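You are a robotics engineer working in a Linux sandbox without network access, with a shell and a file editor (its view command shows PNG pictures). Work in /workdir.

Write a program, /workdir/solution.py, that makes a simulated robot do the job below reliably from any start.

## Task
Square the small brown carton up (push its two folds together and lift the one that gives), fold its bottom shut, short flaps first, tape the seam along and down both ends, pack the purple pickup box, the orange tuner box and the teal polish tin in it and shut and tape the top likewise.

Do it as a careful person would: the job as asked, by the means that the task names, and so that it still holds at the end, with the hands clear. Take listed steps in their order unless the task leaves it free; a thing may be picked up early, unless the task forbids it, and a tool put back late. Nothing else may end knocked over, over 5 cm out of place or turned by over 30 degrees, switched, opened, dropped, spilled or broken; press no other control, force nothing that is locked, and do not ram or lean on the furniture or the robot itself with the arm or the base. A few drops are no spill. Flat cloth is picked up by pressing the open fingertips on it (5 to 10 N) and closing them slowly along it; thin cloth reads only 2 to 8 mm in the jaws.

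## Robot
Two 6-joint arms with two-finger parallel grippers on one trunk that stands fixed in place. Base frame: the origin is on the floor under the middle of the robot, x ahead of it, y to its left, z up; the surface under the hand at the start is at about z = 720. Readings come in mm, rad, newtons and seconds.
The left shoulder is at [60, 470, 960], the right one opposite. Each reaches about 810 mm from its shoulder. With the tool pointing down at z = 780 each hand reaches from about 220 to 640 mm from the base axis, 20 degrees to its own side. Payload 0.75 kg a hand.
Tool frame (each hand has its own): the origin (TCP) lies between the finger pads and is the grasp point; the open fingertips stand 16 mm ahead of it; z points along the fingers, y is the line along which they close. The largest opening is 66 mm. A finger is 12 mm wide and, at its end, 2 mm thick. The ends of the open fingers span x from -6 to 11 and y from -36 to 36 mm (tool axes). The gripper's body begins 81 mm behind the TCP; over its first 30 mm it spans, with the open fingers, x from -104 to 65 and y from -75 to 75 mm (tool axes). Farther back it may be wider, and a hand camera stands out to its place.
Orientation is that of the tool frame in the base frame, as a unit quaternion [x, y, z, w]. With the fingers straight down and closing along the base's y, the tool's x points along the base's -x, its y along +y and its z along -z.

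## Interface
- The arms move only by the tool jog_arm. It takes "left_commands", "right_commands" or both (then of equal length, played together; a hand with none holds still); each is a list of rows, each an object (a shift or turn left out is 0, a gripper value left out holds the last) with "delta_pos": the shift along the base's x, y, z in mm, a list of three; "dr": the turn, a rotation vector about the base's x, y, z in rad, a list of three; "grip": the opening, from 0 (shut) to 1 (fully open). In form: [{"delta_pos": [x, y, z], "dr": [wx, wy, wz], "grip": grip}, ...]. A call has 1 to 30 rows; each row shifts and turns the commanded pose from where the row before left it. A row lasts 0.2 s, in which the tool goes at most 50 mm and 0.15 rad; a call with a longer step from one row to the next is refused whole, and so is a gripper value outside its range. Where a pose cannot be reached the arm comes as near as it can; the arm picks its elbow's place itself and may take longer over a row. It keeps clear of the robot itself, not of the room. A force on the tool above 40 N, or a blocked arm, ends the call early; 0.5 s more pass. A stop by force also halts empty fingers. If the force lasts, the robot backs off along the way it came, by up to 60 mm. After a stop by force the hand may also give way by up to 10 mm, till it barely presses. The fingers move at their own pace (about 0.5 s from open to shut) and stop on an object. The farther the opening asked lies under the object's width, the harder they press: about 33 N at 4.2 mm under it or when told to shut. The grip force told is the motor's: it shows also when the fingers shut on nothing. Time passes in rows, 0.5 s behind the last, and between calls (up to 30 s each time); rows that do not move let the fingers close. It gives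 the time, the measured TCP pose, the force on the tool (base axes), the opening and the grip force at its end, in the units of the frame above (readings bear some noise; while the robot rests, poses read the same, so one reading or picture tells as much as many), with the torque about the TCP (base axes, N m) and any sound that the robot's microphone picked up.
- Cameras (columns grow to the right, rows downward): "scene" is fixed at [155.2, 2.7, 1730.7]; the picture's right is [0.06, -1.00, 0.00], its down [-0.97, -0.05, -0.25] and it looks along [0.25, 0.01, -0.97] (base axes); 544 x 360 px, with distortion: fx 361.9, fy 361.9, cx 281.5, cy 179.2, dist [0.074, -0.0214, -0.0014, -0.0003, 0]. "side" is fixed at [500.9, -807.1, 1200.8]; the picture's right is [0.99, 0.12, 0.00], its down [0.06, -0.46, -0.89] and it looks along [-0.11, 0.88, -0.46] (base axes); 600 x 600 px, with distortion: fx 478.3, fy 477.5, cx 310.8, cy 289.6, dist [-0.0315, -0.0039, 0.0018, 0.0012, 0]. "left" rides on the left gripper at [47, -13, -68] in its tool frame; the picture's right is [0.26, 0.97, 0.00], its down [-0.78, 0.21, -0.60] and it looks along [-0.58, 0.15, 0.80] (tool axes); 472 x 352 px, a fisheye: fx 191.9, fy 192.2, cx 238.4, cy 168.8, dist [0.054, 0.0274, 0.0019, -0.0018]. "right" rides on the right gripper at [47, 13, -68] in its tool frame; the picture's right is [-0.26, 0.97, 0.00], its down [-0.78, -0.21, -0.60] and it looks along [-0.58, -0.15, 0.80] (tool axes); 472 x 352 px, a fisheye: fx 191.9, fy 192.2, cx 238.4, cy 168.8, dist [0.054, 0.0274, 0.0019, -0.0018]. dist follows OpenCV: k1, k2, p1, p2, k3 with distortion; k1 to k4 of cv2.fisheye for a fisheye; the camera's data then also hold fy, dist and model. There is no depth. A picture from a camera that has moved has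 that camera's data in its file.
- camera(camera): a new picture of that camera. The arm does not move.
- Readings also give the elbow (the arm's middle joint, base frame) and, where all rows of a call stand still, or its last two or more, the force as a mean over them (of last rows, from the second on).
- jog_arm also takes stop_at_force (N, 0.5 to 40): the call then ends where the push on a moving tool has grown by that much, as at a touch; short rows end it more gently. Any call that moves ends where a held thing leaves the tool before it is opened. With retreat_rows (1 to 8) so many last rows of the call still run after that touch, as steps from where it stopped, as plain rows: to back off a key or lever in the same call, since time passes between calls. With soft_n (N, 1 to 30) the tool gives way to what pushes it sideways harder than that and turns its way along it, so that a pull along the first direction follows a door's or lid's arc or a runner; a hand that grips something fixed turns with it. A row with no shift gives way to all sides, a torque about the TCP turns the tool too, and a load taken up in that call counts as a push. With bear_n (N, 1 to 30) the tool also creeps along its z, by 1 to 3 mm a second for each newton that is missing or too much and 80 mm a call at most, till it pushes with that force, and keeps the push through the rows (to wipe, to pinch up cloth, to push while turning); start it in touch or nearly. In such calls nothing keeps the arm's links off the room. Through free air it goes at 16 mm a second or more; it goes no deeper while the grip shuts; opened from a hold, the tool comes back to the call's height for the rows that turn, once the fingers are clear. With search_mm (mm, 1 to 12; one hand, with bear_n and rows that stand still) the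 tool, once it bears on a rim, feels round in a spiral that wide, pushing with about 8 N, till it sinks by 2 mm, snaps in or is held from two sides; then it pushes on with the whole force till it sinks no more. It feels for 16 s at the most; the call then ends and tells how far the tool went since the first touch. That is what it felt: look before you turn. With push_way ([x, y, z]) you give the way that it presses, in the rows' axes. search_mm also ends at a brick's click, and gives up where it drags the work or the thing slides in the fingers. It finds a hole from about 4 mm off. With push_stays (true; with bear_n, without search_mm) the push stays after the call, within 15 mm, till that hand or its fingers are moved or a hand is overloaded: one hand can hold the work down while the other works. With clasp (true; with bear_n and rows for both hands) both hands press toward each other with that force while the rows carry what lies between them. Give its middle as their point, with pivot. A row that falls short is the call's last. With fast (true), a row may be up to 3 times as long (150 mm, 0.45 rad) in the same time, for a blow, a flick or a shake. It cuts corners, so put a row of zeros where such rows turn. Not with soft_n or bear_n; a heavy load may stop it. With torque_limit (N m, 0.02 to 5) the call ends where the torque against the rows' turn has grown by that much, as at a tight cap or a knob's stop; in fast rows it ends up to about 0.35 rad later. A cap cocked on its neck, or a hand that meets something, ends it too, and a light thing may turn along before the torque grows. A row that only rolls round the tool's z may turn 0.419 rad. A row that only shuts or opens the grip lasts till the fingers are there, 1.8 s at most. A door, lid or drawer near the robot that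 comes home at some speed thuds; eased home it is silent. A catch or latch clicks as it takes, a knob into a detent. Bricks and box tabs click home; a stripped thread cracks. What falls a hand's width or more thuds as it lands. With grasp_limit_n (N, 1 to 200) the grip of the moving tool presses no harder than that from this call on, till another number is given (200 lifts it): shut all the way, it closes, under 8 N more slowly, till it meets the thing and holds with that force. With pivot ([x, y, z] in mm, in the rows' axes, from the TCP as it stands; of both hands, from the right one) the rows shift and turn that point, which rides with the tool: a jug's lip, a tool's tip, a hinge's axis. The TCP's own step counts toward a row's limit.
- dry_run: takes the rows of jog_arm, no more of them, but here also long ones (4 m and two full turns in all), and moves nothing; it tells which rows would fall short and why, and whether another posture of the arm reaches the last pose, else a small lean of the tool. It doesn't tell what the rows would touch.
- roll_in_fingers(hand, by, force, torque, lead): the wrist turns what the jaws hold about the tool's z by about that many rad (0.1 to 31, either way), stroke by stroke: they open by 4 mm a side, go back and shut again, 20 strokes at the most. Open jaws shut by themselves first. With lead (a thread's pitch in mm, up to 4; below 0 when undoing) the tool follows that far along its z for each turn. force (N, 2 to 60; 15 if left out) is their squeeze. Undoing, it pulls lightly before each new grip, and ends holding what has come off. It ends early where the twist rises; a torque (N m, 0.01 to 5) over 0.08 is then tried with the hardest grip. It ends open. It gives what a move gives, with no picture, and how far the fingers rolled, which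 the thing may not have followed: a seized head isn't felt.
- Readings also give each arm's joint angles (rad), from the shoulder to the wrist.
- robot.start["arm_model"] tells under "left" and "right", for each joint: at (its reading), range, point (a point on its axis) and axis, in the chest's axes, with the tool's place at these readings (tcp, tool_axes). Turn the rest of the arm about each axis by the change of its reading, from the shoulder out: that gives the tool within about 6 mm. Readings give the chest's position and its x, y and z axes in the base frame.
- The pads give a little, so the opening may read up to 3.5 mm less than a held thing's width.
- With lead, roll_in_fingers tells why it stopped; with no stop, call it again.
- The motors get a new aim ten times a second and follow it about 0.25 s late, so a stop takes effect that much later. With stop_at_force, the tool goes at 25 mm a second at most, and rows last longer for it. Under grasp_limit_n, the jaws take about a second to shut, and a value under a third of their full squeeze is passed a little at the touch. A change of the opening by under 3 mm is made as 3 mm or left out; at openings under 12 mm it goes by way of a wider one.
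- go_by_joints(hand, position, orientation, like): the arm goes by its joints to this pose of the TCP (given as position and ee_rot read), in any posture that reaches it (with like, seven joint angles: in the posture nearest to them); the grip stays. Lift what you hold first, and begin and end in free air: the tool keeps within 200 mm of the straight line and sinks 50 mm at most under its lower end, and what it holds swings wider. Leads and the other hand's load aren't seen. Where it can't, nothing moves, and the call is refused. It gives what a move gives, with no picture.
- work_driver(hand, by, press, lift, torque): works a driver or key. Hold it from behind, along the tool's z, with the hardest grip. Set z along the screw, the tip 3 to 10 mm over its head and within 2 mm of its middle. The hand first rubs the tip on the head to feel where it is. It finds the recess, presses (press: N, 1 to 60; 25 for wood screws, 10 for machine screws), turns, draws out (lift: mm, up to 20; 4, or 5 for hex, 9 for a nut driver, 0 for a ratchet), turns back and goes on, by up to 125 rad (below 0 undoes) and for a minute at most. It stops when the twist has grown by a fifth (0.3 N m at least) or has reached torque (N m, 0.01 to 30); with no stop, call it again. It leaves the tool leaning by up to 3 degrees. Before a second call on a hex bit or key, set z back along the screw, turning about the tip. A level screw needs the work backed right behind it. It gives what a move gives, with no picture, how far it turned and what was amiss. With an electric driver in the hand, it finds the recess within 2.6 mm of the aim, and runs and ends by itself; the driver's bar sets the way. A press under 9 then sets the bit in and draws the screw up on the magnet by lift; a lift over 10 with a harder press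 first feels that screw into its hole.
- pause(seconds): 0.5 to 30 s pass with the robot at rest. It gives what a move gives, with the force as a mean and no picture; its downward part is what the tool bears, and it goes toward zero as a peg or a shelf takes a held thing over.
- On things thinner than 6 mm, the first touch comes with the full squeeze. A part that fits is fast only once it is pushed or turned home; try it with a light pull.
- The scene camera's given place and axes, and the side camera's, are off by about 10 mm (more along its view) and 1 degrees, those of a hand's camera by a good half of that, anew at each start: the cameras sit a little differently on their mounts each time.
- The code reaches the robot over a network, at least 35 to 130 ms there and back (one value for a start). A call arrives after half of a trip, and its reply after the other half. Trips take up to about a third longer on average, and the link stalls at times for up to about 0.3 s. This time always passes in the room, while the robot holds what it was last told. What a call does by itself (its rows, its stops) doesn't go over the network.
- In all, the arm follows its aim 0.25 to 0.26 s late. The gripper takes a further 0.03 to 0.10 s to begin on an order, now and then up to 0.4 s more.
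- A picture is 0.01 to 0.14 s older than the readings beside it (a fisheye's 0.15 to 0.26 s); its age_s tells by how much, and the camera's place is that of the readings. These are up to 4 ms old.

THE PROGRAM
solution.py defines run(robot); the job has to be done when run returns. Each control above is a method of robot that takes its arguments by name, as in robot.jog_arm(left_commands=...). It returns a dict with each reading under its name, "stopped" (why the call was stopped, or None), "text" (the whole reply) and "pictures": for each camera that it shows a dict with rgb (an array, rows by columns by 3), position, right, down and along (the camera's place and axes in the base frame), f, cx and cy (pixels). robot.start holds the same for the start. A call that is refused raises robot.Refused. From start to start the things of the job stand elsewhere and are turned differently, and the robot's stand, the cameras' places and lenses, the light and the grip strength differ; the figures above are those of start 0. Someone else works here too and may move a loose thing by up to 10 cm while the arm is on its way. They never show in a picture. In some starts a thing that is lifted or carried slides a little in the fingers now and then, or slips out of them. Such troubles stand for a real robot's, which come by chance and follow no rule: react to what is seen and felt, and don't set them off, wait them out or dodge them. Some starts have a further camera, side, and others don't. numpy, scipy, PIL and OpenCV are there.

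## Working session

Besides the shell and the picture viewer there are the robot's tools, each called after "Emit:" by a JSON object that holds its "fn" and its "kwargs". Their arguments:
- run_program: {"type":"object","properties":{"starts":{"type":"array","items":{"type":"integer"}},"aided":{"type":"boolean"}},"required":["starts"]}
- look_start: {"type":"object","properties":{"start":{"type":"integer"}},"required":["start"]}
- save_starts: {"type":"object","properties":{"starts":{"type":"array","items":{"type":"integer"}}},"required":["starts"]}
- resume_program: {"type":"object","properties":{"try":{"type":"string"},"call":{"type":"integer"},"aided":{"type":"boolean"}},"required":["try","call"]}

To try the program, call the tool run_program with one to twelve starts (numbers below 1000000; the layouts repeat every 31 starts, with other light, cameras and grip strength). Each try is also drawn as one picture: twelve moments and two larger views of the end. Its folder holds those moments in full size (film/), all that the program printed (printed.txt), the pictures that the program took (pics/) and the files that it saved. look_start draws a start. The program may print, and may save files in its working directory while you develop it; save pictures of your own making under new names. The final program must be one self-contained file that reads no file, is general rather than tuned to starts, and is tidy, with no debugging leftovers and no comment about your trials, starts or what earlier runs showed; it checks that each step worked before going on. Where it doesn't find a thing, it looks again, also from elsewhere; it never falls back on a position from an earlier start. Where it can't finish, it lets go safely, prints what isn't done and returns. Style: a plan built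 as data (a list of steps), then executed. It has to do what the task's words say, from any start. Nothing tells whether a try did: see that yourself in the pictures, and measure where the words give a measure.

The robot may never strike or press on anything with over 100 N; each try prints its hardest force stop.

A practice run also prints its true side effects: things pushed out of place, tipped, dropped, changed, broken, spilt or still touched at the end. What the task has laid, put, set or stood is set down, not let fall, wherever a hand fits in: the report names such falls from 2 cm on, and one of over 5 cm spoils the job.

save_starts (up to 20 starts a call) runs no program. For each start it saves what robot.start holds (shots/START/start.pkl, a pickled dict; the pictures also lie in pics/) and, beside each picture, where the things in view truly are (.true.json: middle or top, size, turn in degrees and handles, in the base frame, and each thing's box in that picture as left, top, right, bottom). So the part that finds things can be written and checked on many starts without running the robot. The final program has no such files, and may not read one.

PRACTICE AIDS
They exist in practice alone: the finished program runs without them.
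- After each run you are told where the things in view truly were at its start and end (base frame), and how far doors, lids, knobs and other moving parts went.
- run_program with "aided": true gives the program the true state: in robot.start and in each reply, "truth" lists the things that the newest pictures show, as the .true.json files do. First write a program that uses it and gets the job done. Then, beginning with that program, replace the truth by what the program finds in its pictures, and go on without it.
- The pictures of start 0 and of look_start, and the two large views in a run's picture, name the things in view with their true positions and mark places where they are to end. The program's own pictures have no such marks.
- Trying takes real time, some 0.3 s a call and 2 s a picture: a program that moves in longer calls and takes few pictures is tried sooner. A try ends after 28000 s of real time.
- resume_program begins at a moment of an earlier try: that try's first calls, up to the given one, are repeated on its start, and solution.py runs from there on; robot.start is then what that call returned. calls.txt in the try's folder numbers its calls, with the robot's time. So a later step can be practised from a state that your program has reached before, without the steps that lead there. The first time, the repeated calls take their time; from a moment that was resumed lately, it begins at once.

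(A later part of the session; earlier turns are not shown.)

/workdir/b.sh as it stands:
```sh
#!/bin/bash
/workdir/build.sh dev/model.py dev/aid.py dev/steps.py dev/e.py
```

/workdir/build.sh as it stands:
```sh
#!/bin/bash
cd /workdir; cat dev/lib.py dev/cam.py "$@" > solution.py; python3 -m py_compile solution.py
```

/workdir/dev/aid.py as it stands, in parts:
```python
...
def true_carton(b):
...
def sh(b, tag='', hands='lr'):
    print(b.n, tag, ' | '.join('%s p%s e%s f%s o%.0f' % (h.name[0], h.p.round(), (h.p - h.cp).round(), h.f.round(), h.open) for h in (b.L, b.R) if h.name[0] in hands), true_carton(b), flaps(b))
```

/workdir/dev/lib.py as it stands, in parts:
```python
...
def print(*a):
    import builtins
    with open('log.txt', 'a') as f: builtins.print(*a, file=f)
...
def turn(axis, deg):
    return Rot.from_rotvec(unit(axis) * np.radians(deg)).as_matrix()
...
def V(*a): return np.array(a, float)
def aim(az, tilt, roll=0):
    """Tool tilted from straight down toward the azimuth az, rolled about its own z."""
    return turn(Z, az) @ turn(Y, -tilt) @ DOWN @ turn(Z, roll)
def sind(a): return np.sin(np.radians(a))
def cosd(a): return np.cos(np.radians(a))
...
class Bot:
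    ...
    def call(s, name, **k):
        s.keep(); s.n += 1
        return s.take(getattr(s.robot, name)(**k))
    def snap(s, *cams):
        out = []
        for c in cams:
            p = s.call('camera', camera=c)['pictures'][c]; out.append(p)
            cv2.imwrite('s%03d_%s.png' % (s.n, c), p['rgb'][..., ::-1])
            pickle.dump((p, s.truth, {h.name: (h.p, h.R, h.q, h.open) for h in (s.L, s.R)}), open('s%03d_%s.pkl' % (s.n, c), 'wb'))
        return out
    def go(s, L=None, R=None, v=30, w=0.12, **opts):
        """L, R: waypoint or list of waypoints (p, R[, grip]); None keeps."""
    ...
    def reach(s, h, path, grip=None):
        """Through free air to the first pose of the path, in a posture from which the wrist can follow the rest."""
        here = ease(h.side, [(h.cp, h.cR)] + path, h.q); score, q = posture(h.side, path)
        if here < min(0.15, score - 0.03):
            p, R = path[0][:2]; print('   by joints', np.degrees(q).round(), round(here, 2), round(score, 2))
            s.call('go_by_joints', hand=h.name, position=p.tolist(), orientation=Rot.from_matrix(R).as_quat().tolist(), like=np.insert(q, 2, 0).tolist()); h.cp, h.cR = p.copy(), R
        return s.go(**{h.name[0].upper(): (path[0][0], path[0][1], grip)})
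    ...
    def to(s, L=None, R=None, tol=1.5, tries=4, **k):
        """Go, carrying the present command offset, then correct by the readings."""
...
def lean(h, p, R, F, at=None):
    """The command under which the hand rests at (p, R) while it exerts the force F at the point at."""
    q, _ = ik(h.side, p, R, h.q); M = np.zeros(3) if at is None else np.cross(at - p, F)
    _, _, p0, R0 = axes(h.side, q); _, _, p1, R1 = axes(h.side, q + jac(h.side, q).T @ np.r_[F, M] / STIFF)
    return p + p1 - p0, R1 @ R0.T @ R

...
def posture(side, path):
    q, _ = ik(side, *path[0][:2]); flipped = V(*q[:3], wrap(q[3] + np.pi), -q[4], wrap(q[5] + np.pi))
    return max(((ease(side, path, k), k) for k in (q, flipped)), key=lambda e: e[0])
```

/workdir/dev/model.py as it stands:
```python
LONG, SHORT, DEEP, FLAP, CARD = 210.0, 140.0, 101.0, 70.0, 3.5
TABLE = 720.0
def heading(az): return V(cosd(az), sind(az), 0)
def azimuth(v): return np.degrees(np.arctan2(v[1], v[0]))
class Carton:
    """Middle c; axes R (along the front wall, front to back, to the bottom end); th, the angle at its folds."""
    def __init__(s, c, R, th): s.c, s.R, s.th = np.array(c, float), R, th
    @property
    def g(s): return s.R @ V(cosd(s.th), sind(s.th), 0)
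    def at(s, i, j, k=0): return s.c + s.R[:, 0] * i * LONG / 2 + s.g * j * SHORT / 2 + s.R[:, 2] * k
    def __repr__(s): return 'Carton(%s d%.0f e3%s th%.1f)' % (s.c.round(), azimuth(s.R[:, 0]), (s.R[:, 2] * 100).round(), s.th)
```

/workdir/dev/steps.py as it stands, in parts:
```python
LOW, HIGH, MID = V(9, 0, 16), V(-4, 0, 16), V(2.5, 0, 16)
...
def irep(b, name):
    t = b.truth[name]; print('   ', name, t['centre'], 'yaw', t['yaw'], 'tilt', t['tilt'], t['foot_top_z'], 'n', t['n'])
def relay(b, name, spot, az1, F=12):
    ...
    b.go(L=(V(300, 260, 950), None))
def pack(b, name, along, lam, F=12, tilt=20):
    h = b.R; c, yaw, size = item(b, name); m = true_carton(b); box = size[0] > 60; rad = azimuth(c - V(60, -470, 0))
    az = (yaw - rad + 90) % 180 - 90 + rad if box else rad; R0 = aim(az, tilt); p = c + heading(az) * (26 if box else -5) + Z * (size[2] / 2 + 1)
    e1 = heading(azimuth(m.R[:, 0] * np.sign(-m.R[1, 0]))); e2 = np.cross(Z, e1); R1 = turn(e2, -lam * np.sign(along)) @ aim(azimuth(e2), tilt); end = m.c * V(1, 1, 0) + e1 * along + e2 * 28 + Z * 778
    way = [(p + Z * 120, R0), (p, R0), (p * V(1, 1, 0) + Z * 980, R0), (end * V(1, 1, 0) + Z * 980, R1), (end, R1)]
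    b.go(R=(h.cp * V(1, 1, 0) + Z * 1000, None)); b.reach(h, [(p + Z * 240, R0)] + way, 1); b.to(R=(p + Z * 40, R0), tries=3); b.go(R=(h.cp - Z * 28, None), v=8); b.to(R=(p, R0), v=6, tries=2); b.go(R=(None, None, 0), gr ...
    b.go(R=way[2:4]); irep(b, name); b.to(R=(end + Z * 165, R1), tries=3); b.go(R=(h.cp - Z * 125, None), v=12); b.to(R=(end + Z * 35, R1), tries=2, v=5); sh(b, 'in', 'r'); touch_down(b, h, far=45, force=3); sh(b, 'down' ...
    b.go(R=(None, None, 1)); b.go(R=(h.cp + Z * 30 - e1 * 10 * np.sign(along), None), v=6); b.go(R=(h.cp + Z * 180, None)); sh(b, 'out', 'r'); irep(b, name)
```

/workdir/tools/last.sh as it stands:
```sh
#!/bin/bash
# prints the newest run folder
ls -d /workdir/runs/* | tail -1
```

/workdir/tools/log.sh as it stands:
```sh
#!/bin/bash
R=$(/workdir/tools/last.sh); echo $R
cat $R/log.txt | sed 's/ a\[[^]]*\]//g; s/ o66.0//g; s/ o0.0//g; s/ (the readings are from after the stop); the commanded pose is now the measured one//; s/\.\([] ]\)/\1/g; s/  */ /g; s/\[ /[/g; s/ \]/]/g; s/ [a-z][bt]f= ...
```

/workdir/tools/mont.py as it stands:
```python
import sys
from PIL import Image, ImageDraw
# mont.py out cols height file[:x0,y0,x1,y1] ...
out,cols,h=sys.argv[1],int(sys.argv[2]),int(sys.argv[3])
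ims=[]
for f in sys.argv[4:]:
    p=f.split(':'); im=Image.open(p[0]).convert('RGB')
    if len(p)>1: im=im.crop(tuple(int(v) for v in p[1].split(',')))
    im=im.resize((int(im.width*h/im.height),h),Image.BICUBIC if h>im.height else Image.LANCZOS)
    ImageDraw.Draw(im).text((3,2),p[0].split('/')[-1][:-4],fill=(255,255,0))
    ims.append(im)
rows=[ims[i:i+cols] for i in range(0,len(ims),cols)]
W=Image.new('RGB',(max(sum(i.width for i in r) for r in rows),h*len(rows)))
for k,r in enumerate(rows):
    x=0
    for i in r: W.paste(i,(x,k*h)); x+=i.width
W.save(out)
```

View /workdir/view/m.png

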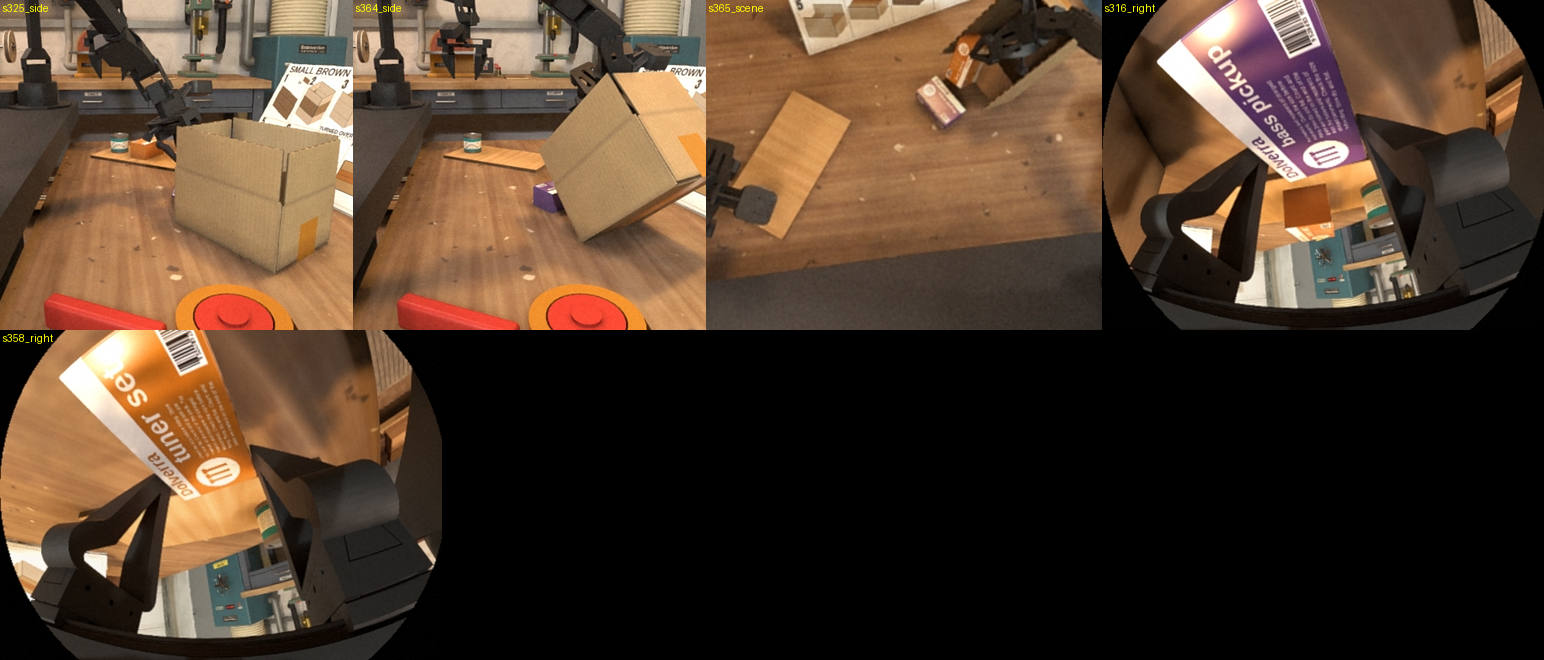

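```bash
cd /workdir; cat > dev/e.py <<'E'
RESUME=(54,314)
def main(b):
    h = b.R; name = 'purple pickup box'; p0 = h.cp.copy()
    for F in (200, 24, 18):
        b.go(R=(None, None, 0), grasp_limit_n=F); b.go(R=(h.cp + Z * 70, None), v=15); b.call('pause', seconds=3); print(F, h.gf, h.open, h.f); irep(b, name)
        b.go(R=(p0 - Z * 6, None), v=8); b.go(R=(None, None, 1)); b.go(R=(p0, None)); irep(b, name)
E
./b.sh; sed -n 310,318p runs/054*/calls.txt | cut -c1-150
```

```text
310 636.6 s jog_arm
311 637.4 s jog_arm
312 638.9 s jog_arm
313 640.3 s jog_arm
314 641.2 s jog_arm
315 642.6 s jog_arm
316 642.7 s camera
317 647.1 s jog_arm
318 648.1 s jog_arm
```

Emit:
{"fn": "resume_program", "kwargs": {"try": "054_start8", "call": 314, "aided": true}}

```text
start 8: the program ran to its end; ended at 676 s after 18 calls; force stops 0; side effects: none; picture: runs/055_start8/film.png
truly, at the start (base frame, mm): small brown carton middle [357.0, -88.0, 722.0], turned -96.0 degrees; purple pickup box middle [477.0, 131.0, 749.0], turned -122.0 degrees; small brown carton inside top [313.0, -84.0, 793.0], turned -96.0 degrees; orange tuner box middle [399.0, 186.0, 751.0], turned -129.0 degrees; teal polish tin middle [322.0, 241.0, 754.0], turned -125.0 degrees; order board middle [399.0, 186.0, 724.0], turned -125.0 degrees; small brown carton left wall middle [361.0, -53.0, 728.0], turned to 2.0 degrees (shut 90.0, open 0.0); small brown carton left bottom flap middle [279.0, -45.0, 728.0], turned to 0.0 degrees (shut 90.0, open 0.0); small brown carton front bottom flap middle [271.0, -79.0, 722.0], turned to 0.0 degrees (shut 90.0, open 0.0); small brown carton left top flap middle [443.0, -62.0, 728.0], turned to 0.0 degrees (shut 90.0, open 0.0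); small brown carton front top flap middle [443.0, -98.0, 722.0], turned to 0.0 degrees (shut 90.0, open 0.0); small brown carton back wall middle [342.0, -227.0, 731.0], turned to 178.0 degrees (shut 90.0, open 0.0); small brown carton back bottom flap middle [256.0, -218.0, 731.0], turned to 0.0 degrees (shut 90.0, open 0.0); small brown carton back top flap middle [428.0, -237.0, 731.0], turned to 0.0 degrees (shut 90.0, open 0.0); small brown carton right wall middle [338.0, -263.0, 724.0], turned to 2.0 degrees (shut 90.0, open 0.0); small brown carton right bottom flap middle [256.0, -254.0, 724.0], turned to -0.0 degrees (shut 90.0, open 0.0)
truly, at the end (base frame, mm): small brown carton middle [474.0, -85.0, 772.0], turned -64.0 degrees; purple pickup box middle [276.0, 65.0, 740.0], turned -119.0 degrees; small brown carton inside top [410.0, -117.0, 728.0], turned -64.0 degrees; orange tuner box middle [399.0, 186.0, 751.0], turned -129.0 degrees; teal polish tin middle [322.0, 241.0, 754.0], turned -125.0 degrees; small brown carton left wall middle [363.0, -21.0, 772.0], turned to 89.6 degrees (shut 90.0, open 0.0); order board middle [399.0, 186.0, 724.0], turned -125.0 degrees; small brown carton left top flap middle [363.0, -21.0, 855.0], turned to -0.0 degrees (shut 90.0, open 0.0); small brown carton left bottom flap middle [379.0, -53.0, 726.0], turned to 89.9 degrees (shut 90.0, open 0.0); small brown carton back bottom flap middle [378.0, -133.0, 722.0], turned to 90.2 degrees (shut 90.0, open 0.0); small brown carton back wall middle [346.0, -149.0, 772.0], turned to 90.4 degrees (shut 90.0, open 0.0); small brown carton front bottom flap middle [442.0, -101.0, 722.0], turned to 90.2 degrees (shut 90.0, open 0.0); small brown carton back top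 flap middle [346.0, -149.0, 859.0], turned to 0.4 degrees (shut 90.0, open 0.0); small brown carton front top flap middle [474.0, -85.0, 859.0], turned to 1.2 degrees (shut 90.0, open 0.0); small brown carton right bottom flap middle [441.0, -181.0, 726.0], turned to 89.9 degrees (shut 90.0, open 0.0); small brown carton right wall middle [457.0, -213.0, 772.0], turned to 89.6 degrees (shut 90.0, open 0.0)
truly, parts that move: small brown carton left wall turns from 90 (shut) to 0 (open) degrees: 2 at the start, 2 to 89.6 on the way, 89.6 at the end; small brown carton left bottom flap turns from 90 (shut) to 0 (open) degrees: 0 at the start, 0 to 89.9 on the way, 89.9 at the end; small brown carton front bottom flap turns from 90 (shut) to 0 (open) degrees: 0 at the start, 0 to 90.2 on the way, 90.2 at the end; small brown carton left top flap turns from 90 (shut) to 0 (open) degrees: 0 at the start, 0 to 0 on the way, -0 at the end; small brown carton front top flap turns from 90 (shut) to 0 (open) degrees: 0 at the start, 0 to 1.2 on the way, 1.2 at the end; small brown carton back wall turns from 90 (shut) to 0 (open) degrees: 178 at the start, 90.4 to 178 on the way, 90.4 at the end; small brown carton back bottom flap turns from 90 (shut) to 0 (open) degrees: 0 at the start, 0 to 90.2 on the way, 90.2 at the end; small brown carton back top flap turns from 90 (shut) to 0 (open) degrees: 0 at the start, 0 to 0.4 on the way, 0.4 at the end
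```

```bash
cd /workdir; tools/log.sh
```

```text
/workdir/runs/055_start8

200 32.7 54.9 [0.1 1.3 -6.1]
 purple pickup box [272.0, 53.0, 786.0] yaw -115.0 tilt 1 [765.0, 806.0] n 317
 purple pickup box [276.0, 60.0, 740.0] yaw -115.0 tilt 0 [720.0, 760.0] n 320
24 17.5 54.9 [0.2 0.9 -4.9]
 purple pickup box [271.0, 57.0, 783.0] yaw -120.0 tilt 14 [751.0, 816.0] n 323
 purple pickup box [275.0, 63.0, 740.0] yaw -117.0 tilt 0 [720.0, 760.0] n 326
18 15.5 54.9 [1.1 1.2 -4.9]
 purple pickup box [272.0, 59.0, 790.0] yaw -120.0 tilt 6 [764.0, 815.0] n 329
 purple pickup box [276.0, 65.0, 740.0] yaw -119.0 tilt 0 [720.0, 760.0] n 332
```

```bash
cd /workdir; sed -i 's/def pack(b, name, along, lam, F=12/def pack(b, name, along, lam, F=200/; s/(26 if box else -5)/(20 if box else -5)/; s/+ e2 \* 28 + Z \* 778/+ e2 * 26 + Z * 778/' dev/steps.py
cat > dev/e.py <<'E'
RESUME=(54,305)
def main(b):
    for name, along, lam in (('purple pickup box', 47, 20), ('orange tuner box', -47, 20), ('teal polish tin', 0, 0)):
        if along != 47: relay(b, name, (275, 55), 65); b.snap('scene')
        pack(b, name, along, lam); b.go(R=(V(400, -300, 1040), None)); b.snap('scene')
E
./b.sh; sed -n 302,308p runs/054*/calls.txt | cut -c1-150
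```

```text
302 625.1 s jog_arm
303 626.6 s jog_arm
304 628.8 s jog_arm
305 628.9 s camera
306 630.0 s jog_arm
307 632.7 s go_by_joints
308 633.7 s jog_arm
```

Emit:
{"fn": "resume_program", "kwargs": {"try": "054_start8", "call": 305, "aided": true}}

```text
start 8: the program ran to its end; ended at 785 s after 109 calls; force stops 0; side effects: none; picture: runs/056_start8/film.png
truly, at the start (base frame, mm): small brown carton middle [357.0, -88.0, 722.0], turned -96.0 degrees; purple pickup box middle [477.0, 131.0, 749.0], turned -122.0 degrees; small brown carton inside top [313.0, -84.0, 793.0], turned -96.0 degrees; orange tuner box middle [399.0, 186.0, 751.0], turned -129.0 degrees; teal polish tin middle [322.0, 241.0, 754.0], turned -125.0 degrees; order board middle [399.0, 186.0, 724.0], turned -125.0 degrees; small brown carton left wall middle [361.0, -53.0, 728.0], turned to 2.0 degrees (shut 90.0, open 0.0); small brown carton left bottom flap middle [279.0, -45.0, 728.0], turned to 0.0 degrees (shut 90.0, open 0.0); small brown carton front bottom flap middle [271.0, -79.0, 722.0], turned to 0.0 degrees (shut 90.0, open 0.0); small brown carton left top flap middle [443.0, -62.0, 728.0], turned to 0.0 degrees (shut 90.0, open 0.0); small brown carton front top flap middle [443.0, -98.0, 722.0], turned to 0.0 degrees (shut 90.0, open 0.0); small brown carton back wall middle [342.0, -227.0, 731.0], turned to 178.0 degrees (shut 90.0, open 0.0); small brown carton back bottom flap middle [256.0, -218.0, 731.0], turned to 0.0 degrees (shut 90.0, open 0.0); small brown carton back top flap middle [428.0, -237.0, 731.0], turned to 0.0 degrees (shut 90.0, open 0.0); small brown carton right wall middle [338.0, -263.0, 724.0], turned to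 2.0 degrees (shut 90.0, open 0.0); small brown carton right bottom flap middle [256.0, -254.0, 724.0], turned to -0.0 degrees (shut 90.0, open 0.0)
truly, at the end (base frame, mm): small brown carton middle [474.0, -85.0, 772.0], turned -64.0 degrees; purple pickup box middle [434.0, -169.0, 747.0], turned -154.0 degrees; small brown carton inside top [410.0, -117.0, 728.0], turned -64.0 degrees; orange tuner box middle [396.0, -62.0, 750.0], turned -153.0 degrees; teal polish tin middle [436.0, -100.0, 749.0], turned -157.0 degrees; small brown carton right top flap middle [457.0, -213.0, 855.0], turned to 0.0 degrees (shut 90.0, open 0.0); small brown carton back top flap middle [346.0, -149.0, 859.0], turned to 0.4 degrees (shut 90.0, open 0.0); order board middle [399.0, 186.0, 724.0], turned -125.0 degrees; small brown carton right wall middle [457.0, -213.0, 772.0], turned to 89.6 degrees (shut 90.0, open 0.0); small brown carton front top flap middle [474.0, -85.0, 859.0], turned to 0.3 degrees (shut 90.0, open 0.0); small brown carton left top flap middle [362.0, -21.0, 855.0], turned to -0.0 degrees (shut 90.0, open 0.0); small brown carton back wall middle [345.0, -149.0, 772.0], turned to 90.4 degrees (shut 90.0, open 0.0); small brown carton right bottom flap middle [441.0, -181.0, 725.0], turned to 89.8 degrees (shut 90.0, open 0.0); small brown carton left wall middle [362.0, -21.0, 772.0], turned to 89.6 degrees (shut 90.0, open 0.0); small brown carton back bottom flap middle [377.0, -134.0, 722.0], turned to 90.1 degrees (shut 90.0, open 0.0); small brown carton front bottom flap middle [442.0, -101.0, 722.0], turned to 90.1 degrees (shut 90.0, open 0.0)
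truly, parts that move: small brown carton left wall turns from 90 (shut) to 0 (open) degrees: 2 at the start, 2 to 89.6 on the way, 89.6 at the end; small brown carton left bottom flap turns from 90 (shut) to 0 (open) degrees: 0 at the start, 0 to 89.9 on the way, 89.8 at the end; small brown carton front bottom flap turns from 90 (shut) to 0 (open) degrees: 0 at the start, 0 to 90.2 on the way, 90.1 at the end; small brown carton left top flap turns from 90 (shut) to 0 (open) degrees: 0 at the start, 0 to 0 on the way, -0 at the end; small brown carton front top flap turns from 90 (shut) to 0 (open) degrees: 0 at the start, 0 to 1.2 on the way, 0.3 at the end; small brown carton back wall turns from 90 (shut) to 0 (open) degrees: 178 at the start, 90.4 to 178 on the way, 90.4 at the end; small brown carton back bottom flap turns from 90 (shut) to 0 (open) degrees: 0 at the start, 0 to 90.2 on the way, 90.1 at the end; small brown carton back top flap turns from 90 (shut) to 0 (open) degrees: 0 at the start, 0 to 0.4 on the way, 0.4 at the end
```

```bash
cd /workdir; tools/log.sh | sed 's/kb=90.*//'; R=$(tools/last.sh); python3 tools/mont.py view/m.png 4 330 $(for f in $R/s*side.png; do echo $f:150,120,500,450; done) $(ls $R/s*scene.png | tail -1):200,80,400,260
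```

```text
/workdir/runs/056_start8

 by joints [68 35 51 -1 74 3] -4.09 0.3
315 held r p[285 72 757] e[-1.5 -6.2 -9.4] f[-2 -3.2 1] o55.2
 purple pickup box [434.0, -161.0, 936.0] yaw -152.0 tilt 20 [906.0, 967.0] n 317
323 in r p[451 -152 806] e[-4 -7 -14] f[-1 -2 -3] o55 Carton([410 -117 772] d-64 e3[0 0 -100] th89.6) 
324 down r p[452 -148 781] e[0 0 0] f[-1 -0 -1] o55 Carton([410 -117 772] d-64 e3[0 0 -100] th89.6) 
 purple pickup box [433.0, -163.0, 759.0] yaw -154.0 tilt 20 [731.0, 788.0] n 324
329 out r p[451 -136 978] e[3 3 -13] f[-0 1 -1] o66 Carton([410 -117 772] d-64 e3[0 0 -100] th89.6) 
 purple pickup box [434.0, -166.0, 747.0] yaw -154.0 tilt 0 [727.0, 767.0] n 329
relay 0.3
339 held l p[399 183 766] e[-0.8 -4.8 0.5] f[-0.4 -0.1 0.1] o49.8
344 down l p[275 56 756] e[0 0 0] f[0.8 0.2 -1.6] o49.5
 orange tuner box [277.0, 60.0, 742.0] yaw -115.0 tilt 0 [720.0, 765.0] n 346
357 held r p[287 78 763] e[3.1 -0.6 -6.1] f[-1.3 -2.4 -0.2] o50.1
 orange tuner box [394.0, -64.0, 944.0] yaw -153.0 tilt 19 [914.0, 974.0] n 359
365 in r p[412 -62 810] e[-2 2 -8] f[-2 -3 -3] o50 Carton([410 -117 772] d-64 e3[0 0 -100] th89.6) 
366 down r p[416 -62 779] e[0 0 0] f[-1 -1 3] o50 Carton([410 -117 772] d-64 e3[0 0 -100] th89.6) 
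 orange tuner box [398.0, -67.0, 761.0] yaw -154.0 tilt 19 [730.0, 792.0] n 366
371 out r p[420 -67 979] e[-0 4 -11] f[1 0 -3] o66 Carton([410 -117 772] d-64 e3[0 0 -100] th89.6) 
 orange tuner box [396.0, -62.0, 750.0] yaw -153.0 tilt 0 [727.0, 772.0] n 371
relay 0.3
381 held l p[323 239 771] e[-0.6 -2.5 4.7] f[-1.3 1.9 1.9] o51.6
386 down l p[274 56 762] e[0 0 0] f[0.2 -0.4 -1] o51.6
 teal polish tin [276.0, 59.0, 745.0] yaw -116.0 tilt 0 [720.0, 770.0] n 388
398 held r p[274 56 770] e[0.3 1.2 -0.5] f[-2.7 -2.7 1.8] o51.3
 teal polish tin [435.0, -99.0, 940.0] yaw -155.0 tilt 2 [915.0, 966.0] n 400
406 in r p[432 -104 812] e[-3 1 -2] f[-2 -3 -1] o51 Carton([410 -117 772] d-64 e3[0 0 -100] th89.6) 
407 down r p[435 -102 785] e[0 0 0] f[1 1 0] o51 Carton([410 -117 772] d-64 e3[0 0 -100] th89.6) 
 teal polish tin [437.0, -100.0, 758.0] yaw -157.0 tilt 0 [732.0, 783.0] n 407
412 out r p[435 -102 983] e[-0 -0 -12] f[0 0 -2] o66 Carton([410 -117 772] d-64 e3[0 0 -100] th89.6) 
 teal polish tin [436.0, -100.0, 749.0] yaw -157.0 tilt 0 [723.0, 774.0] n 412
```

View /workdir/view/m.png

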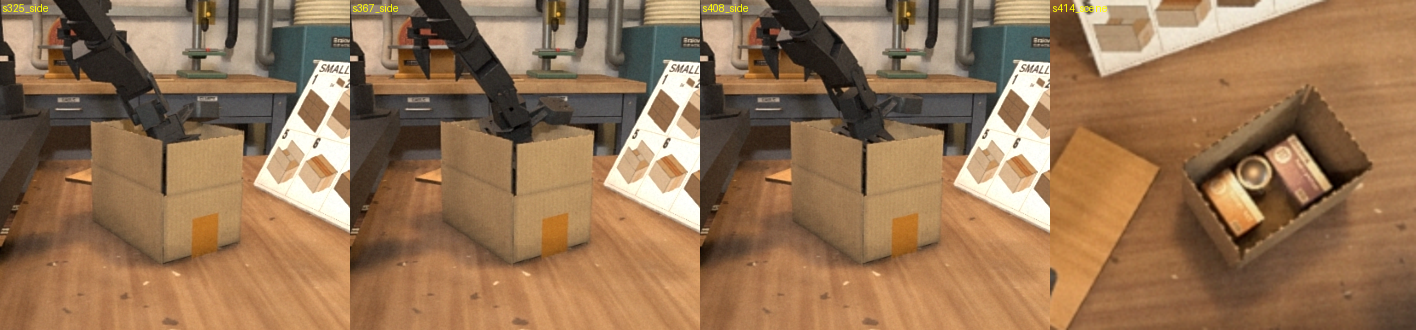

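```bash
cd /workdir
ls runs | tail -3; grep -n "fold\|short" runs/030*/solution.py | tail -20; sed -n '/^RESUME/,$p' runs/030*/solution.py; sed -n '/^RESUME/,$p' runs/032*/solution.py;  sed -n '/^RESUME/,$p' runs/033*/solution.py
```

```text
054_start8
055_start8
056_start8
112:            short = re.search(r'out of reach[^\n]*?row (\d+)', r['text']); cut = re.search(r'row (\d+)', r['stopped'] or '') or short
226:    """Middle c; axes R (along the front wall, front to back, to the bottom end); th, the angle at its folds."""
275:def slide_flat(b, m, fold, yaw):
278:        az = y0 + f * (yaw - y0); a = a0 + (fold - a0) * f + Z * z
340:    """Pinch the right short flap from above and bring the standing carton to the spot and heading."""
348:def flap_frames(m, short):
351:    if short: out = [(m.at(i, 0, up * 47), unit(np.cross(m.g, m.R[:, 2])) * i) for i in (-1, 1)]
RESUME=(28,97)
def main(b):
    L, R = b.L, b.R
    m = true_carton(b); fl = flap_frames(m, True)
    def path(f, roll, phis): return [on_flap(f, p, 36, np.interp(p, (0, 90, 125), (40, 25, 20)), roll) for p in phis]
    def whole(f, roll): p = path(f, roll, [45, 90, 140]); return [(p[0][0] + Z * 90, p[0][1])] + p
    rolls = [best_roll(h, lambda r: whole(f, r), (90, -90)) for h, f in zip((L, R), fl)]
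    for h, f, r in zip((L, R), fl, rolls): b.reach(h, whole(f, r), 0)
    def both(phis): return dict(L=path(fl[0], rolls[0], phis), R=path(fl[1], rolls[1], phis))
    def sweep(phis): b.go(**both(phis), v=8); sh(b, 'phi%d' % phis[-1])
    def free(): b.go(**{k: (v[0][0] + Z * 15, v[0][1]) for k, v in both([55]).items()}, v=10); sh(b, 'free')
    sweep([45]); sweep([60, 75, 90, 105, 120]); b.snap('side'); free()
    for t in (10, 30):
        sweep([75, 90, 105, 120]); b.call('pause', seconds=t); sh(b, 'held'); free()
    sweep([75, 90, 105, 120, 135]); free(); sweep([75, 90, 105, 120, 135, 150]); b.snap('side'); free(); b.call('pause', seconds=20); sh(b, 'later')
RESUME=(30,115)
def main(b):
    L, R = b.L, b.R; b.go(L=(L.cp + Z * 110, None), R=(R.cp + Z * 110, None))
    m = true_carton(b); e1, e2 = m.R[:, 0], m.R[:, 1]
    p = m.at(1, -1, 49) - e1 * 38 + e2 * 38; Rr = aim(azimuth(-e1), 52)
    b.reach(R, [tip(p + Z * 100, Rr, MID), tip(p, Rr, MID)], 0); b.to(R=tip(p + Z * 50, Rr, MID), tries=3); off = (R.cp - R.p) * V(1, 1, 0)
    q = finger(p - Z * 10, Rr, 1, 0, -Z * 10, R); b.go(R=(q[0] + off, q[1]), v=8); sh(b, 'A held')
    m = true_carton(b); fork(b, L, m.at(-1, 1, 49), m.R[:, 0], -m.R[:, 1]); b.go(R=(R.cp + Z * 100, None), v=15); sh(b, 'free'); b.snap('side')
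RESUME=(32,137)
def main(b):
    L, R = b.L, b.R; b.go(L=(L.cp + Z * 40, None), R=(R.cp + Z * 70, None))
    m = true_carton(b); fl = flap_frames(m, False); e = -m.R[:, 0] * 20
    def one(h, f, az, roll, p, F=0):
        H, o = f; n = o * cosd(p) + Z * sind(p); pt = H + e + 55 * (Z * cosd(p) - o * sind(p)) + 6 * n; Rg = aim(az, np.interp(p, (0, 90), (50, 40)), roll)
        return (*lean(h, pt - Rg @ MID, Rg, -n * F, pt), 0)
    azs = [-100, 80]; park(b, R); park(b, L)
    for h, f, az in zip((L, R), fl, azs): p = one(h, f, az, 0, -25); b.reach(h, [(p[0] + Z * 70, p[1]), p, one(h, f, az, 0, 90)], 0)
    b.to(L=one(L, fl[0], azs[0], 0, 5), R=one(R, fl[1], azs[1], 0, -25), tries=3); sh(b, 'start')
    for pl, pr, Fl, Fr in ((30, 0, 2, 1), (40, 10, 7, 7), (45, 25, 8, 9), (55, 45, 7, 7), (70, 65, 5, 5), (90, 90, 6, 6)):
        b.go(L=one(L, fl[0], azs[0], 0, pl, Fl), R=one(R, fl[1], azs[1], 0, pr, Fr), v=6); sh(b, 'phi%d' % pr)
    b.snap('side'); b.call('pause', seconds=6); b.go(L=(L.p + Z * 90, None), R=(R.p + Z * 90, None)); sh(b, 'free'); b.snap('side')
    park(b, L); park(b, R); take_gun(b); b.snap('side')
```

```bash
cd /workdir; for r in 028 038 039 041; do echo "== $r"; sed -n '/^RESUME/,$p' runs/$r*/solution.py; done
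```

```text
== 028
RESUME=(27,96)
def main(b):
    L, R = b.L, b.R; b.go(L=(L.cp + Z * 110, None), R=(R.cp + Z * 110, None)); sh(b, 'up')
    m = true_carton(b); fl = flap_frames(m, False)
    def path(f, roll, phis): return [on_flap(f, p, 45, np.interp(p, (0, 90, 125), (55, 45, 40)), roll) for p in phis]
    def whole(f, roll): p = path(f, roll, [-40, 0, 45, 90, 110]); return [(p[0][0] + Z * 90, p[0][1])] + p
    rolls = [best_roll(h, lambda r: whole(f, r)) for h, f in zip((L, R), fl)]
    park(b, R)
    for h, f, r in zip((L, R), fl, rolls): b.reach(h, whole(f, r), 0)
    def sweep(phis): b.go(L=path(fl[0], rolls[0], phis), R=path(fl[1], rolls[1], phis), v=10); sh(b, 'phi%d' % phis[-1])
    b.to(L=path(fl[0], rolls[0], [-40])[0], R=path(fl[1], rolls[1], [-40])[0], tries=2); sh(b, 'start'); b.snap('side')
    sweep([-15, 0, 15, 30]); sweep([45, 60]); b.snap('side'); sweep([75, 90]); b.snap('side','scene'); sweep([100]); b.snap('side')
    b.call('pause', seconds=5); b.go(L=(L.cp + Z * 90, None), R=(R.cp + Z * 90, None)); sh(b, 'free'); b.snap('side')
    park(b, L); park(b, R); take_gun(b); b.snap('side')
== 038
RESUME=(33,158)
def main(b):
    L, R = b.L, b.R
    park(b, L); park(b, R); take_gun(b); b.snap('side', 'right')
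    b.go(R=(R.cp + Z * 120, None)); t = Taper(b); T = t.T
    b.reach(R, [t.pose(-200, 20, -10), t.pose(-135, -45, -10), t.pose(0, 11, 0), t.pose(120, -40, 55)]); t.rep('turned'); print(np.degrees(R.q)); gun_report(b, 'turned', T)
    b.snap('side', 'right', 'scene')
== 039
RESUME=(38,177)
def main(b):
    L, R = b.L, b.R; t = Taper(b); T = t.T; n = np.cross(Z, T)
    b.swing(R, [t.pose(-200, 20, -10), t.pose(-135, -45, -10), t.pose(0, 11, 0), t.pose(120, -40, 55)]); t.rep('turned'); print(np.degrees(R.q)); b.snap('side')
    Rl = aim(azimuth(-T), 38); p = t.top + T * 55
    b.reach(L, [tip(p + Z * 110, Rl, MID), tip(p, Rl, MID)], 1); b.to(L=tip(p + Z * 70, Rl, MID), tries=3); off = (L.cp - L.p) * V(1, 1, 0)
    q = lean(L, p + Z * 4 - Rl @ MID, Rl, -Z * 8); b.go(L=(q[0] + off, q[1]), v=8); sh(b, 'held', 'l')
    t.o, t.G = gun_in_hand(b); t.settle(-140, -55, -15); b.snap('left')
    t.step(-119, -55, -15, T * 3); t.step(-119, -55, -15, T * 7); r = t.step(-119, -20, -15, T * 7); b.snap('side'); r = t.step(-119, -5, -12, T * 5)
    t.step(-116, 8, -8, T * 2 - Z * 4); t.step(-108, 11, -4, T * 1 - Z * 6); t.step(-60, 11, 0, T * 2 - Z * 6); t.step(10, 11, 0, T * 2 - Z * 6)
    b.go(L=(L.p + Z * 25 + T * 20, None), v=8); t.rep('left off'); b.go(L=(L.cp + Z * 40 + T * 40 - n * 60, None)); b.snap('side', 'left')
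    Rl = aim(-95, 42); p = t.top - T * 25 - n * 48
    b.go(L=tip(p + Z * 50 - n * 60, Rl, MID, 0)); t.step(55, 11, 5, T * 2 - Z * 6)
    b.to(L=tip(p + Z * 20, Rl, MID), tries=3); off = (L.cp - L.p) * V(1, 1, 0); q = lean(L, p - Rl @ MID, Rl, -Z * 10); b.go(L=(q[0] + off, q[1]), v=8); t.rep('left on')
    t.step(100, 11, 20, T * 2 - Z * 6); t.step(108, 11, 30, T * 2 - Z * 6); t.step(116, 8, 42, -T * 3 - Z * 5); t.step(119, 0, 55, -T * 6 - Z * 2); b.snap('side', 'scene')
    t.step(119, -25, 60, -T * 7 - Z * 2); t.step(119, -55, 60, -T * 7 - Z * 2); b.snap('side')
    for lam in (50, 40, 30, 20): t.step(119, -55, lam, -T * 6)
    b.snap('side'); t.step(160, -50, 20); t.step(200, 0, 20); b.snap('side', 'scene')
== 041
RESUME=(39,207)
def main(b):
    L, R = b.L, b.R; t = Servo(b); T = t.T; n = np.cross(Z, T); t.off = Z * 4
    t.step(76, 11, 5, (0, -6), tries=2); t.step(84, 11, 20, (0, -6), tries=2); t.step(88, 11, 35, (0, -6), tries=2); t.step(92, 11, 50, (0, -6), tries=2); t.step(98, 11, 55, (0, -6), tries=2); b.snap('left')
    t.step(104, 11, 55, (0, -5), tries=1); t.step(112, 10, 55, (0, -2), tries=1); t.step(120, 2, 55, None, tries=2); t.step(122, -6, 55, None, tries=2)
    t.step(119, -6, 55, (-4, 0)); t.step(119, -6, 55, (-8, 0)); t.step(119, -20, 55, (-8, 0)); t.step(119, -40, 55, (-8, 0)); t.step(119, -60, 55, (-8, 0)); b.snap('left', 'scene')
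    for lam in (45, 35, 25): t.step(119, -60, lam, (-7, 0))
    t.step(160, -50, 25); t.step(170, 60, 25)
    b.go(L=(L.p + Z * 40, None)); b.go(L=(L.p + Z * 60 - n * 100, None)); b.go(R=(R.cp + Z * 60 + n * 100, None)); b.go(R=(R.cp - T * 200 + n * 50, None))
    b.reach(L, [(t.top + T * 175 + Z * 90, aim(azimuth(-T), 35))], 1); b.snap('left')
```

```bash
cd /workdir; cat >> dev/steps.py <<'E'
def close_flaps(b, m, tilt=58, hand=1, F=10):
    L, R = b.L, b.R; e1 = heading(azimuth(m.R[:, 0] * np.sign(-m.R[1, 0]))); n = np.cross(Z, e1); top = m.c + Z * 50.5
    def pose(h, depth, side_, z, roll=0, gap=0, f=(0, 0, 0), tilt=tilt, outer=False):
        """depth: in from the end; side_: in from its long flap; z: over the hinges."""
        along, inward = e1 * h.side, -n * h.side * hand; R0 = aim(azimuth(along), tilt); s = np.sign(R0[:, 1] @ inward)
        Rg = turn(R0[:, 2], roll * np.sign(np.cross(inward, R0[:, 2])[2])) @ R0
        p = top + along * (depth - 105) + inward * (side_ - 70) + Z * z; at = MID + Y * s * gap / 2 * (-1 if outer else 1)
        return (*lean(h, p - Rg @ at, Rg, along * f[0] + inward * f[1] - Z * f[2], p), gap / 66)
    def short(phi, F): return dict(depth=45 * sind(phi) - 5 * cosd(phi), side_=70, z=45 * cosd(phi) + 7 * sind(phi) - 3.5, f=(F * cosd(phi), 0, F * sind(phi)))
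    def long_(psi, F, rho=48): return dict(depth=100, side_=rho * sind(psi) - 4 * cosd(psi), z=rho * cosd(psi) + 7 * sind(psi), f=(0, F * cosd(psi), F * sind(psi)), tilt=45)
    A0 = [dict(depth=-30, side_=70, z=42)]; A1 = [short(p, f) for p, f in ((0, 4), (15, 6), (30, 5), (50, 4), (70, 4), (90, 4), (100, 4))]
    B0 = [dict(depth=10, side_=70, z=45), dict(depth=-30, side_=60, z=40), dict(depth=-25, side_=30, z=36, roll=20, gap=66)]
    B1 = [dict(depth=20, side_=30, z=32, roll=20, gap=66), dict(depth=36, side_=30, z=0, roll=20, gap=66, f=(0, 0, F))]
    B2 = [dict(depth=36, side_=s, z=0, roll=a, gap=g, f=(0, fl, F)) for a, g, s, fl in ((45, 66, 30, 0), (65, 66, 30, 4), (80, 60, 32, 4), (90, 48, 36, 3), (90, 34, 42, 3), (90, 24, 46, 2))]
    B3 = [dict(depth=36, side_=44, z=6, roll=90, gap=34), dict(depth=-25, side_=44, z=20, roll=90, gap=34)]
    C0 = [dict(depth=-10, side_=10, z=75, tilt=45), dict(depth=100, side_=5, z=70, tilt=45), long_(15, 0)]; C1 = [long_(p, f) for p, f in ((30, 2), (45, 4), (60, 5), (75, 5), (90, 6))]
    for h in (L, R):
        path = [pose(h, **k) for k in A0 + A1 + B0 + B1 + B2 + B3 + C0 + C1]; print('room', posture(h.side, path)[0]); b.reach(h, [(path[0][0] + Z * 90, path[0][1])] + path, 0)
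    off = {}
    def settle(k):
        b.to(L=pose(L, **k), R=pose(R, **k), tries=3); off.update({h: h.cp - h.p for h in (L, R)})
    def run(ks, tag, **o):
        b.go(**{h.name[0].upper(): [(p + off[h], Rg, g) for p, Rg, g in (pose(h, **k) for k in ks)] for h in (L, R)}, **o); sh(b, tag)
    settle(A0[0]); run(A1[:3], 'short 30', v=5); run(A1[3:], 'short', v=8); b.snap('side'); b.call('pause', seconds=3); run(B0, 'out', v=15)
    settle(B0[-1]); b.snap('left', 'right'); run(B1, 'fork', v=8); b.snap('side')
    for i in range(0, 6, 2): run(B2[i:i + 2], 'roll', v=6, w=0.08); b.snap('side')
    b.call('pause', seconds=3); run(B3, 'out', v=10); run(C0[:2], 'over'); settle(C0[1]); b.snap('side'); run(C0[2:] + C1, 'long', v=6); b.snap('side'); b.call('pause', seconds=4); run(C0[1:2], 'up'); b.snap('side')
E
cat > dev/e.py <<'E'
RESUME=(56,414)
def main(b):
    close_flaps(b, true_carton(b))
E
./b.sh
```

```text
(no output)
```

Emit:
{"fn": "resume_program", "kwargs": {"try": "056_start8", "call": 414, "aided": true}}

```text
start 8: the program ran to its end; ended at 834 s after 28 calls; force stops 0; side effects: order carton back top is still touched; order carton right top is still touched; picture: runs/057_start8/film.png
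truly, at the start (base frame, mm): small brown carton middle [357.0, -88.0, 722.0], turned -96.0 degrees; purple pickup box middle [477.0, 131.0, 749.0], turned -122.0 degrees; small brown carton inside top [313.0, -84.0, 793.0], turned -96.0 degrees; orange tuner box middle [399.0, 186.0, 751.0], turned -129.0 degrees; teal polish tin middle [322.0, 241.0, 754.0], turned -125.0 degrees; order board middle [399.0, 186.0, 724.0], turned -125.0 degrees; small brown carton left wall middle [361.0, -53.0, 728.0], turned to 2.0 degrees (shut 90.0, open 0.0); small brown carton left bottom flap middle [279.0, -45.0, 728.0], turned to 0.0 degrees (shut 90.0, open 0.0); small brown carton front bottom flap middle [271.0, -79.0, 722.0], turned to 0.0 degrees (shut 90.0, open 0.0); small brown carton left top flap middle [443.0, -62.0, 728.0], turned to 0.0 degrees (shut 90.0, open 0.0); small brown carton front top flap middle [443.0, -98.0, 722.0], turned to 0.0 degrees (shut 90.0, open 0.0); small brown carton back wall middle [342.0, -227.0, 731.0], turned to 178.0 degrees (shut 90.0, open 0.0); small brown carton back bottom flap middle [256.0, -218.0, 731.0], turned to 0.0 degrees (shut 90.0, open 0.0); small brown carton back top flap middle [428.0, -237.0, 731.0], turned to 0.0 degrees (shut 90.0, open 0.0); small brown carton right wall middle [338.0, -263.0, 724.0], turned to 2.0 degrees (shut 90.0, open 0.0); small brown carton right bottom flap middle [256.0, -254.0, 724.0], turned to -0.0 degrees (shut 90.0, open 0.0)
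truly, at the end (base frame, mm): small brown carton middle [489.0, -119.0, 780.0], turned -57.0 degrees; purple pickup box middle [459.0, -207.0, 759.0], turned -148.0 degrees; teal polish tin middle [454.0, -136.0, 755.0], turned -152.0 degrees; small brown carton right top flap middle [465.0, -214.0, 833.0], turned to 87.6 degrees (shut 90.0, open 0.0); small brown carton right wall middle [486.0, -247.0, 788.0], turned to 89.9 degrees (shut 90.0, open 0.0); small brown carton back top flap middle [391.0, -176.0, 848.0], turned to 60.6 degrees (shut 90.0, open 0.0); small brown carton left top flap middle [388.0, -95.0, 823.0], turned to 87.6 degrees (shut 90.0, open 0.0); small brown carton left wall middle [371.0, -68.0, 772.0], turned to 89.9 degrees (shut 90.0, open 0.0); small brown carton front top flap middle [473.0, -122.0, 862.0], turned to 25.5 degrees (shut 90.0, open 0.0); small brown carton back wall middle [368.0, -197.0, 780.0], turned to 90.1 degrees (shut 90.0, open 0.0); small brown carton right bottom flap middle [469.0, -220.0, 738.0], turned to 89.7 degrees (shut 90.0, open 0.0); small brown carton back bottom flap middle [400.0, -180.0, 729.0], turned to 90.0 degrees (shut 90.0, open 0.0); small brown carton left bottom flap middle [392.0, -101.0, 728.0], turned to 89.7 degrees (shut 90.0, open 0.0); small brown carton front bottom flap middle [461.0, -141.0, 729.0], turned to 90.0 degrees (shut 90.0, open 0.0); order board middle [399.0, 186.0, 724.0], turned -125.0 degrees; red tape gun middle [374.0, -553.0, 749.0], turned -29.0 degrees
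truly, parts that move: small brown carton left wall turns from 90 (shut) to 0 (open) degrees: 2 at the start, 2 to 89.9 on the way, 89.9 at the end; small brown carton left bottom flap turns from 90 (shut) to 0 (open) degrees: 0 at the start, 0 to 89.9 on the way, 89.7 at the end; small brown carton front bottom flap turns from 90 (shut) to 0 (open) degrees: 0 at the start, 0 to 90.2 on the way, 90 at the end; small brown carton left top flap turns from 90 (shut) to 0 (open) degrees: 0 at the start, 0 to 108.9 on the way, 87.6 at the end; small brown carton front top flap turns from 90 (shut) to 0 (open) degrees: 0 at the start, 0 to 48.1 on the way, 25.5 at the end; small brown carton back wall turns from 90 (shut) to 0 (open) degrees: 178 at the start, 90.1 to 178 on the way, 90.1 at the end; small brown carton back bottom flap turns from 90 (shut) to 0 (open) degrees: 0 at the start, 0 to 90.2 on the way, 90 at the end; small brown carton back top flap turns from 90 (shut) to 0 (open) degrees: 0 at the start, 0 to 69 on the way, 60.6 at the end
```

```bash
cd /workdir; sed -i 's/ | awk/; s\/ kb=9. fb=9.\/\/; s\/ fb=9.\/\/; s\/ kb=9.\/\/; s\/ lb=9.\/\/; s\/ rb=9.\/\/XX | awk/' /dev/null; tools/log.sh | sed -E 's/ [kflr]b=90//g'; R=$(tools/last.sh); python3 tools/mont.py view/m.png 5 300 $(for f in $R/s*side.png; do echo $f:130,120,500,450; done) $R/s*left.png $R/s*right.png
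```

```text
/workdir/runs/057_start8

room 0.15268325579826847
 by joints [55 12 112 -73 -8 69] -1.31 0.15
room 0.3913180137547051
421 short 30 l p[369 -26 873] e[1 7 -9] f[-4 6 4] o0 | r p[454 -213 859] e[13 -18 -3] f[7 -4 0] o0 Carton([410 -117 772] d-64 e3[0 0 -100] th89.6) lt=28 rt=17
422 short l p[380 -49 828] e[-1 2 -2] f[0 2 5] o0 | r p[438 -184 826] e[1 2 10] f[-1 1 5] o0 Carton([410 -117 772] d-64 e3[0 0 -100] th89.6) lt=108 rt=99
425 out l p[414 38 882] e[-3 5 -8] f[-2 1 0] o66 | r p[404 -269 869] e[1 2 -2] f[4 0 -2] o66 Carton([410 -117 772] d-64 e3[0 0 -100] th89.6) lt=62 rt=57
431 fork l p[438 -13 839] e[2 1 6] f[-2 3 11] o65 | r p[384 -222 847] e[7 0 11] f[1 0 6] o66 Carton([410 -117 772] d-64 e3[0 0 -100] th89.6) lt=109 rt=83
433 roll l p[419 -38 854] e[11 4 6] f[1 0 12] o64 | r p[395 -209 856] e[-0 -4 4] f[-6 -5 4] o66 Carton([410 -117 772] d-64 e3[0 0 -100] th89.6) kt=18 ft=13 lt=100 rt=89
435 roll l p[414 -36 848] e[22 8 5] f[8 -5 6] o49 | r p[407 -197 850] e[-6 2 6] f[-9 -2 3] o48 Carton([412 -114 772] d-62 e3[0 0 -100] th89.9) kt=44 ft=41 lt=101 rt=86
437 roll l p[411 -32 846] e[27 7 14] f[7 -3 12] o43 | r p[416 -196 837] e[-8 5 4] f[-8 -1 -1] o27 Carton([411 -112 774] d-62 e3[1 -1 -100] th89.9) kt=69 ft=48 lt=101 rt=96
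 ! 440 stopped in row 10 (left hand): the held thing left the tool; the commanded pose is now the measured one []
untimeError(r['stopped'])
 ^^^^^^^^^^^^^^^^^^^^^^^^^^^^^^^^
RuntimeError: stopped in row 10 (left hand): the held thing left the tool; the commanded pose is now the measured one
sed: couldn't edit /dev/null: not a regular file
```

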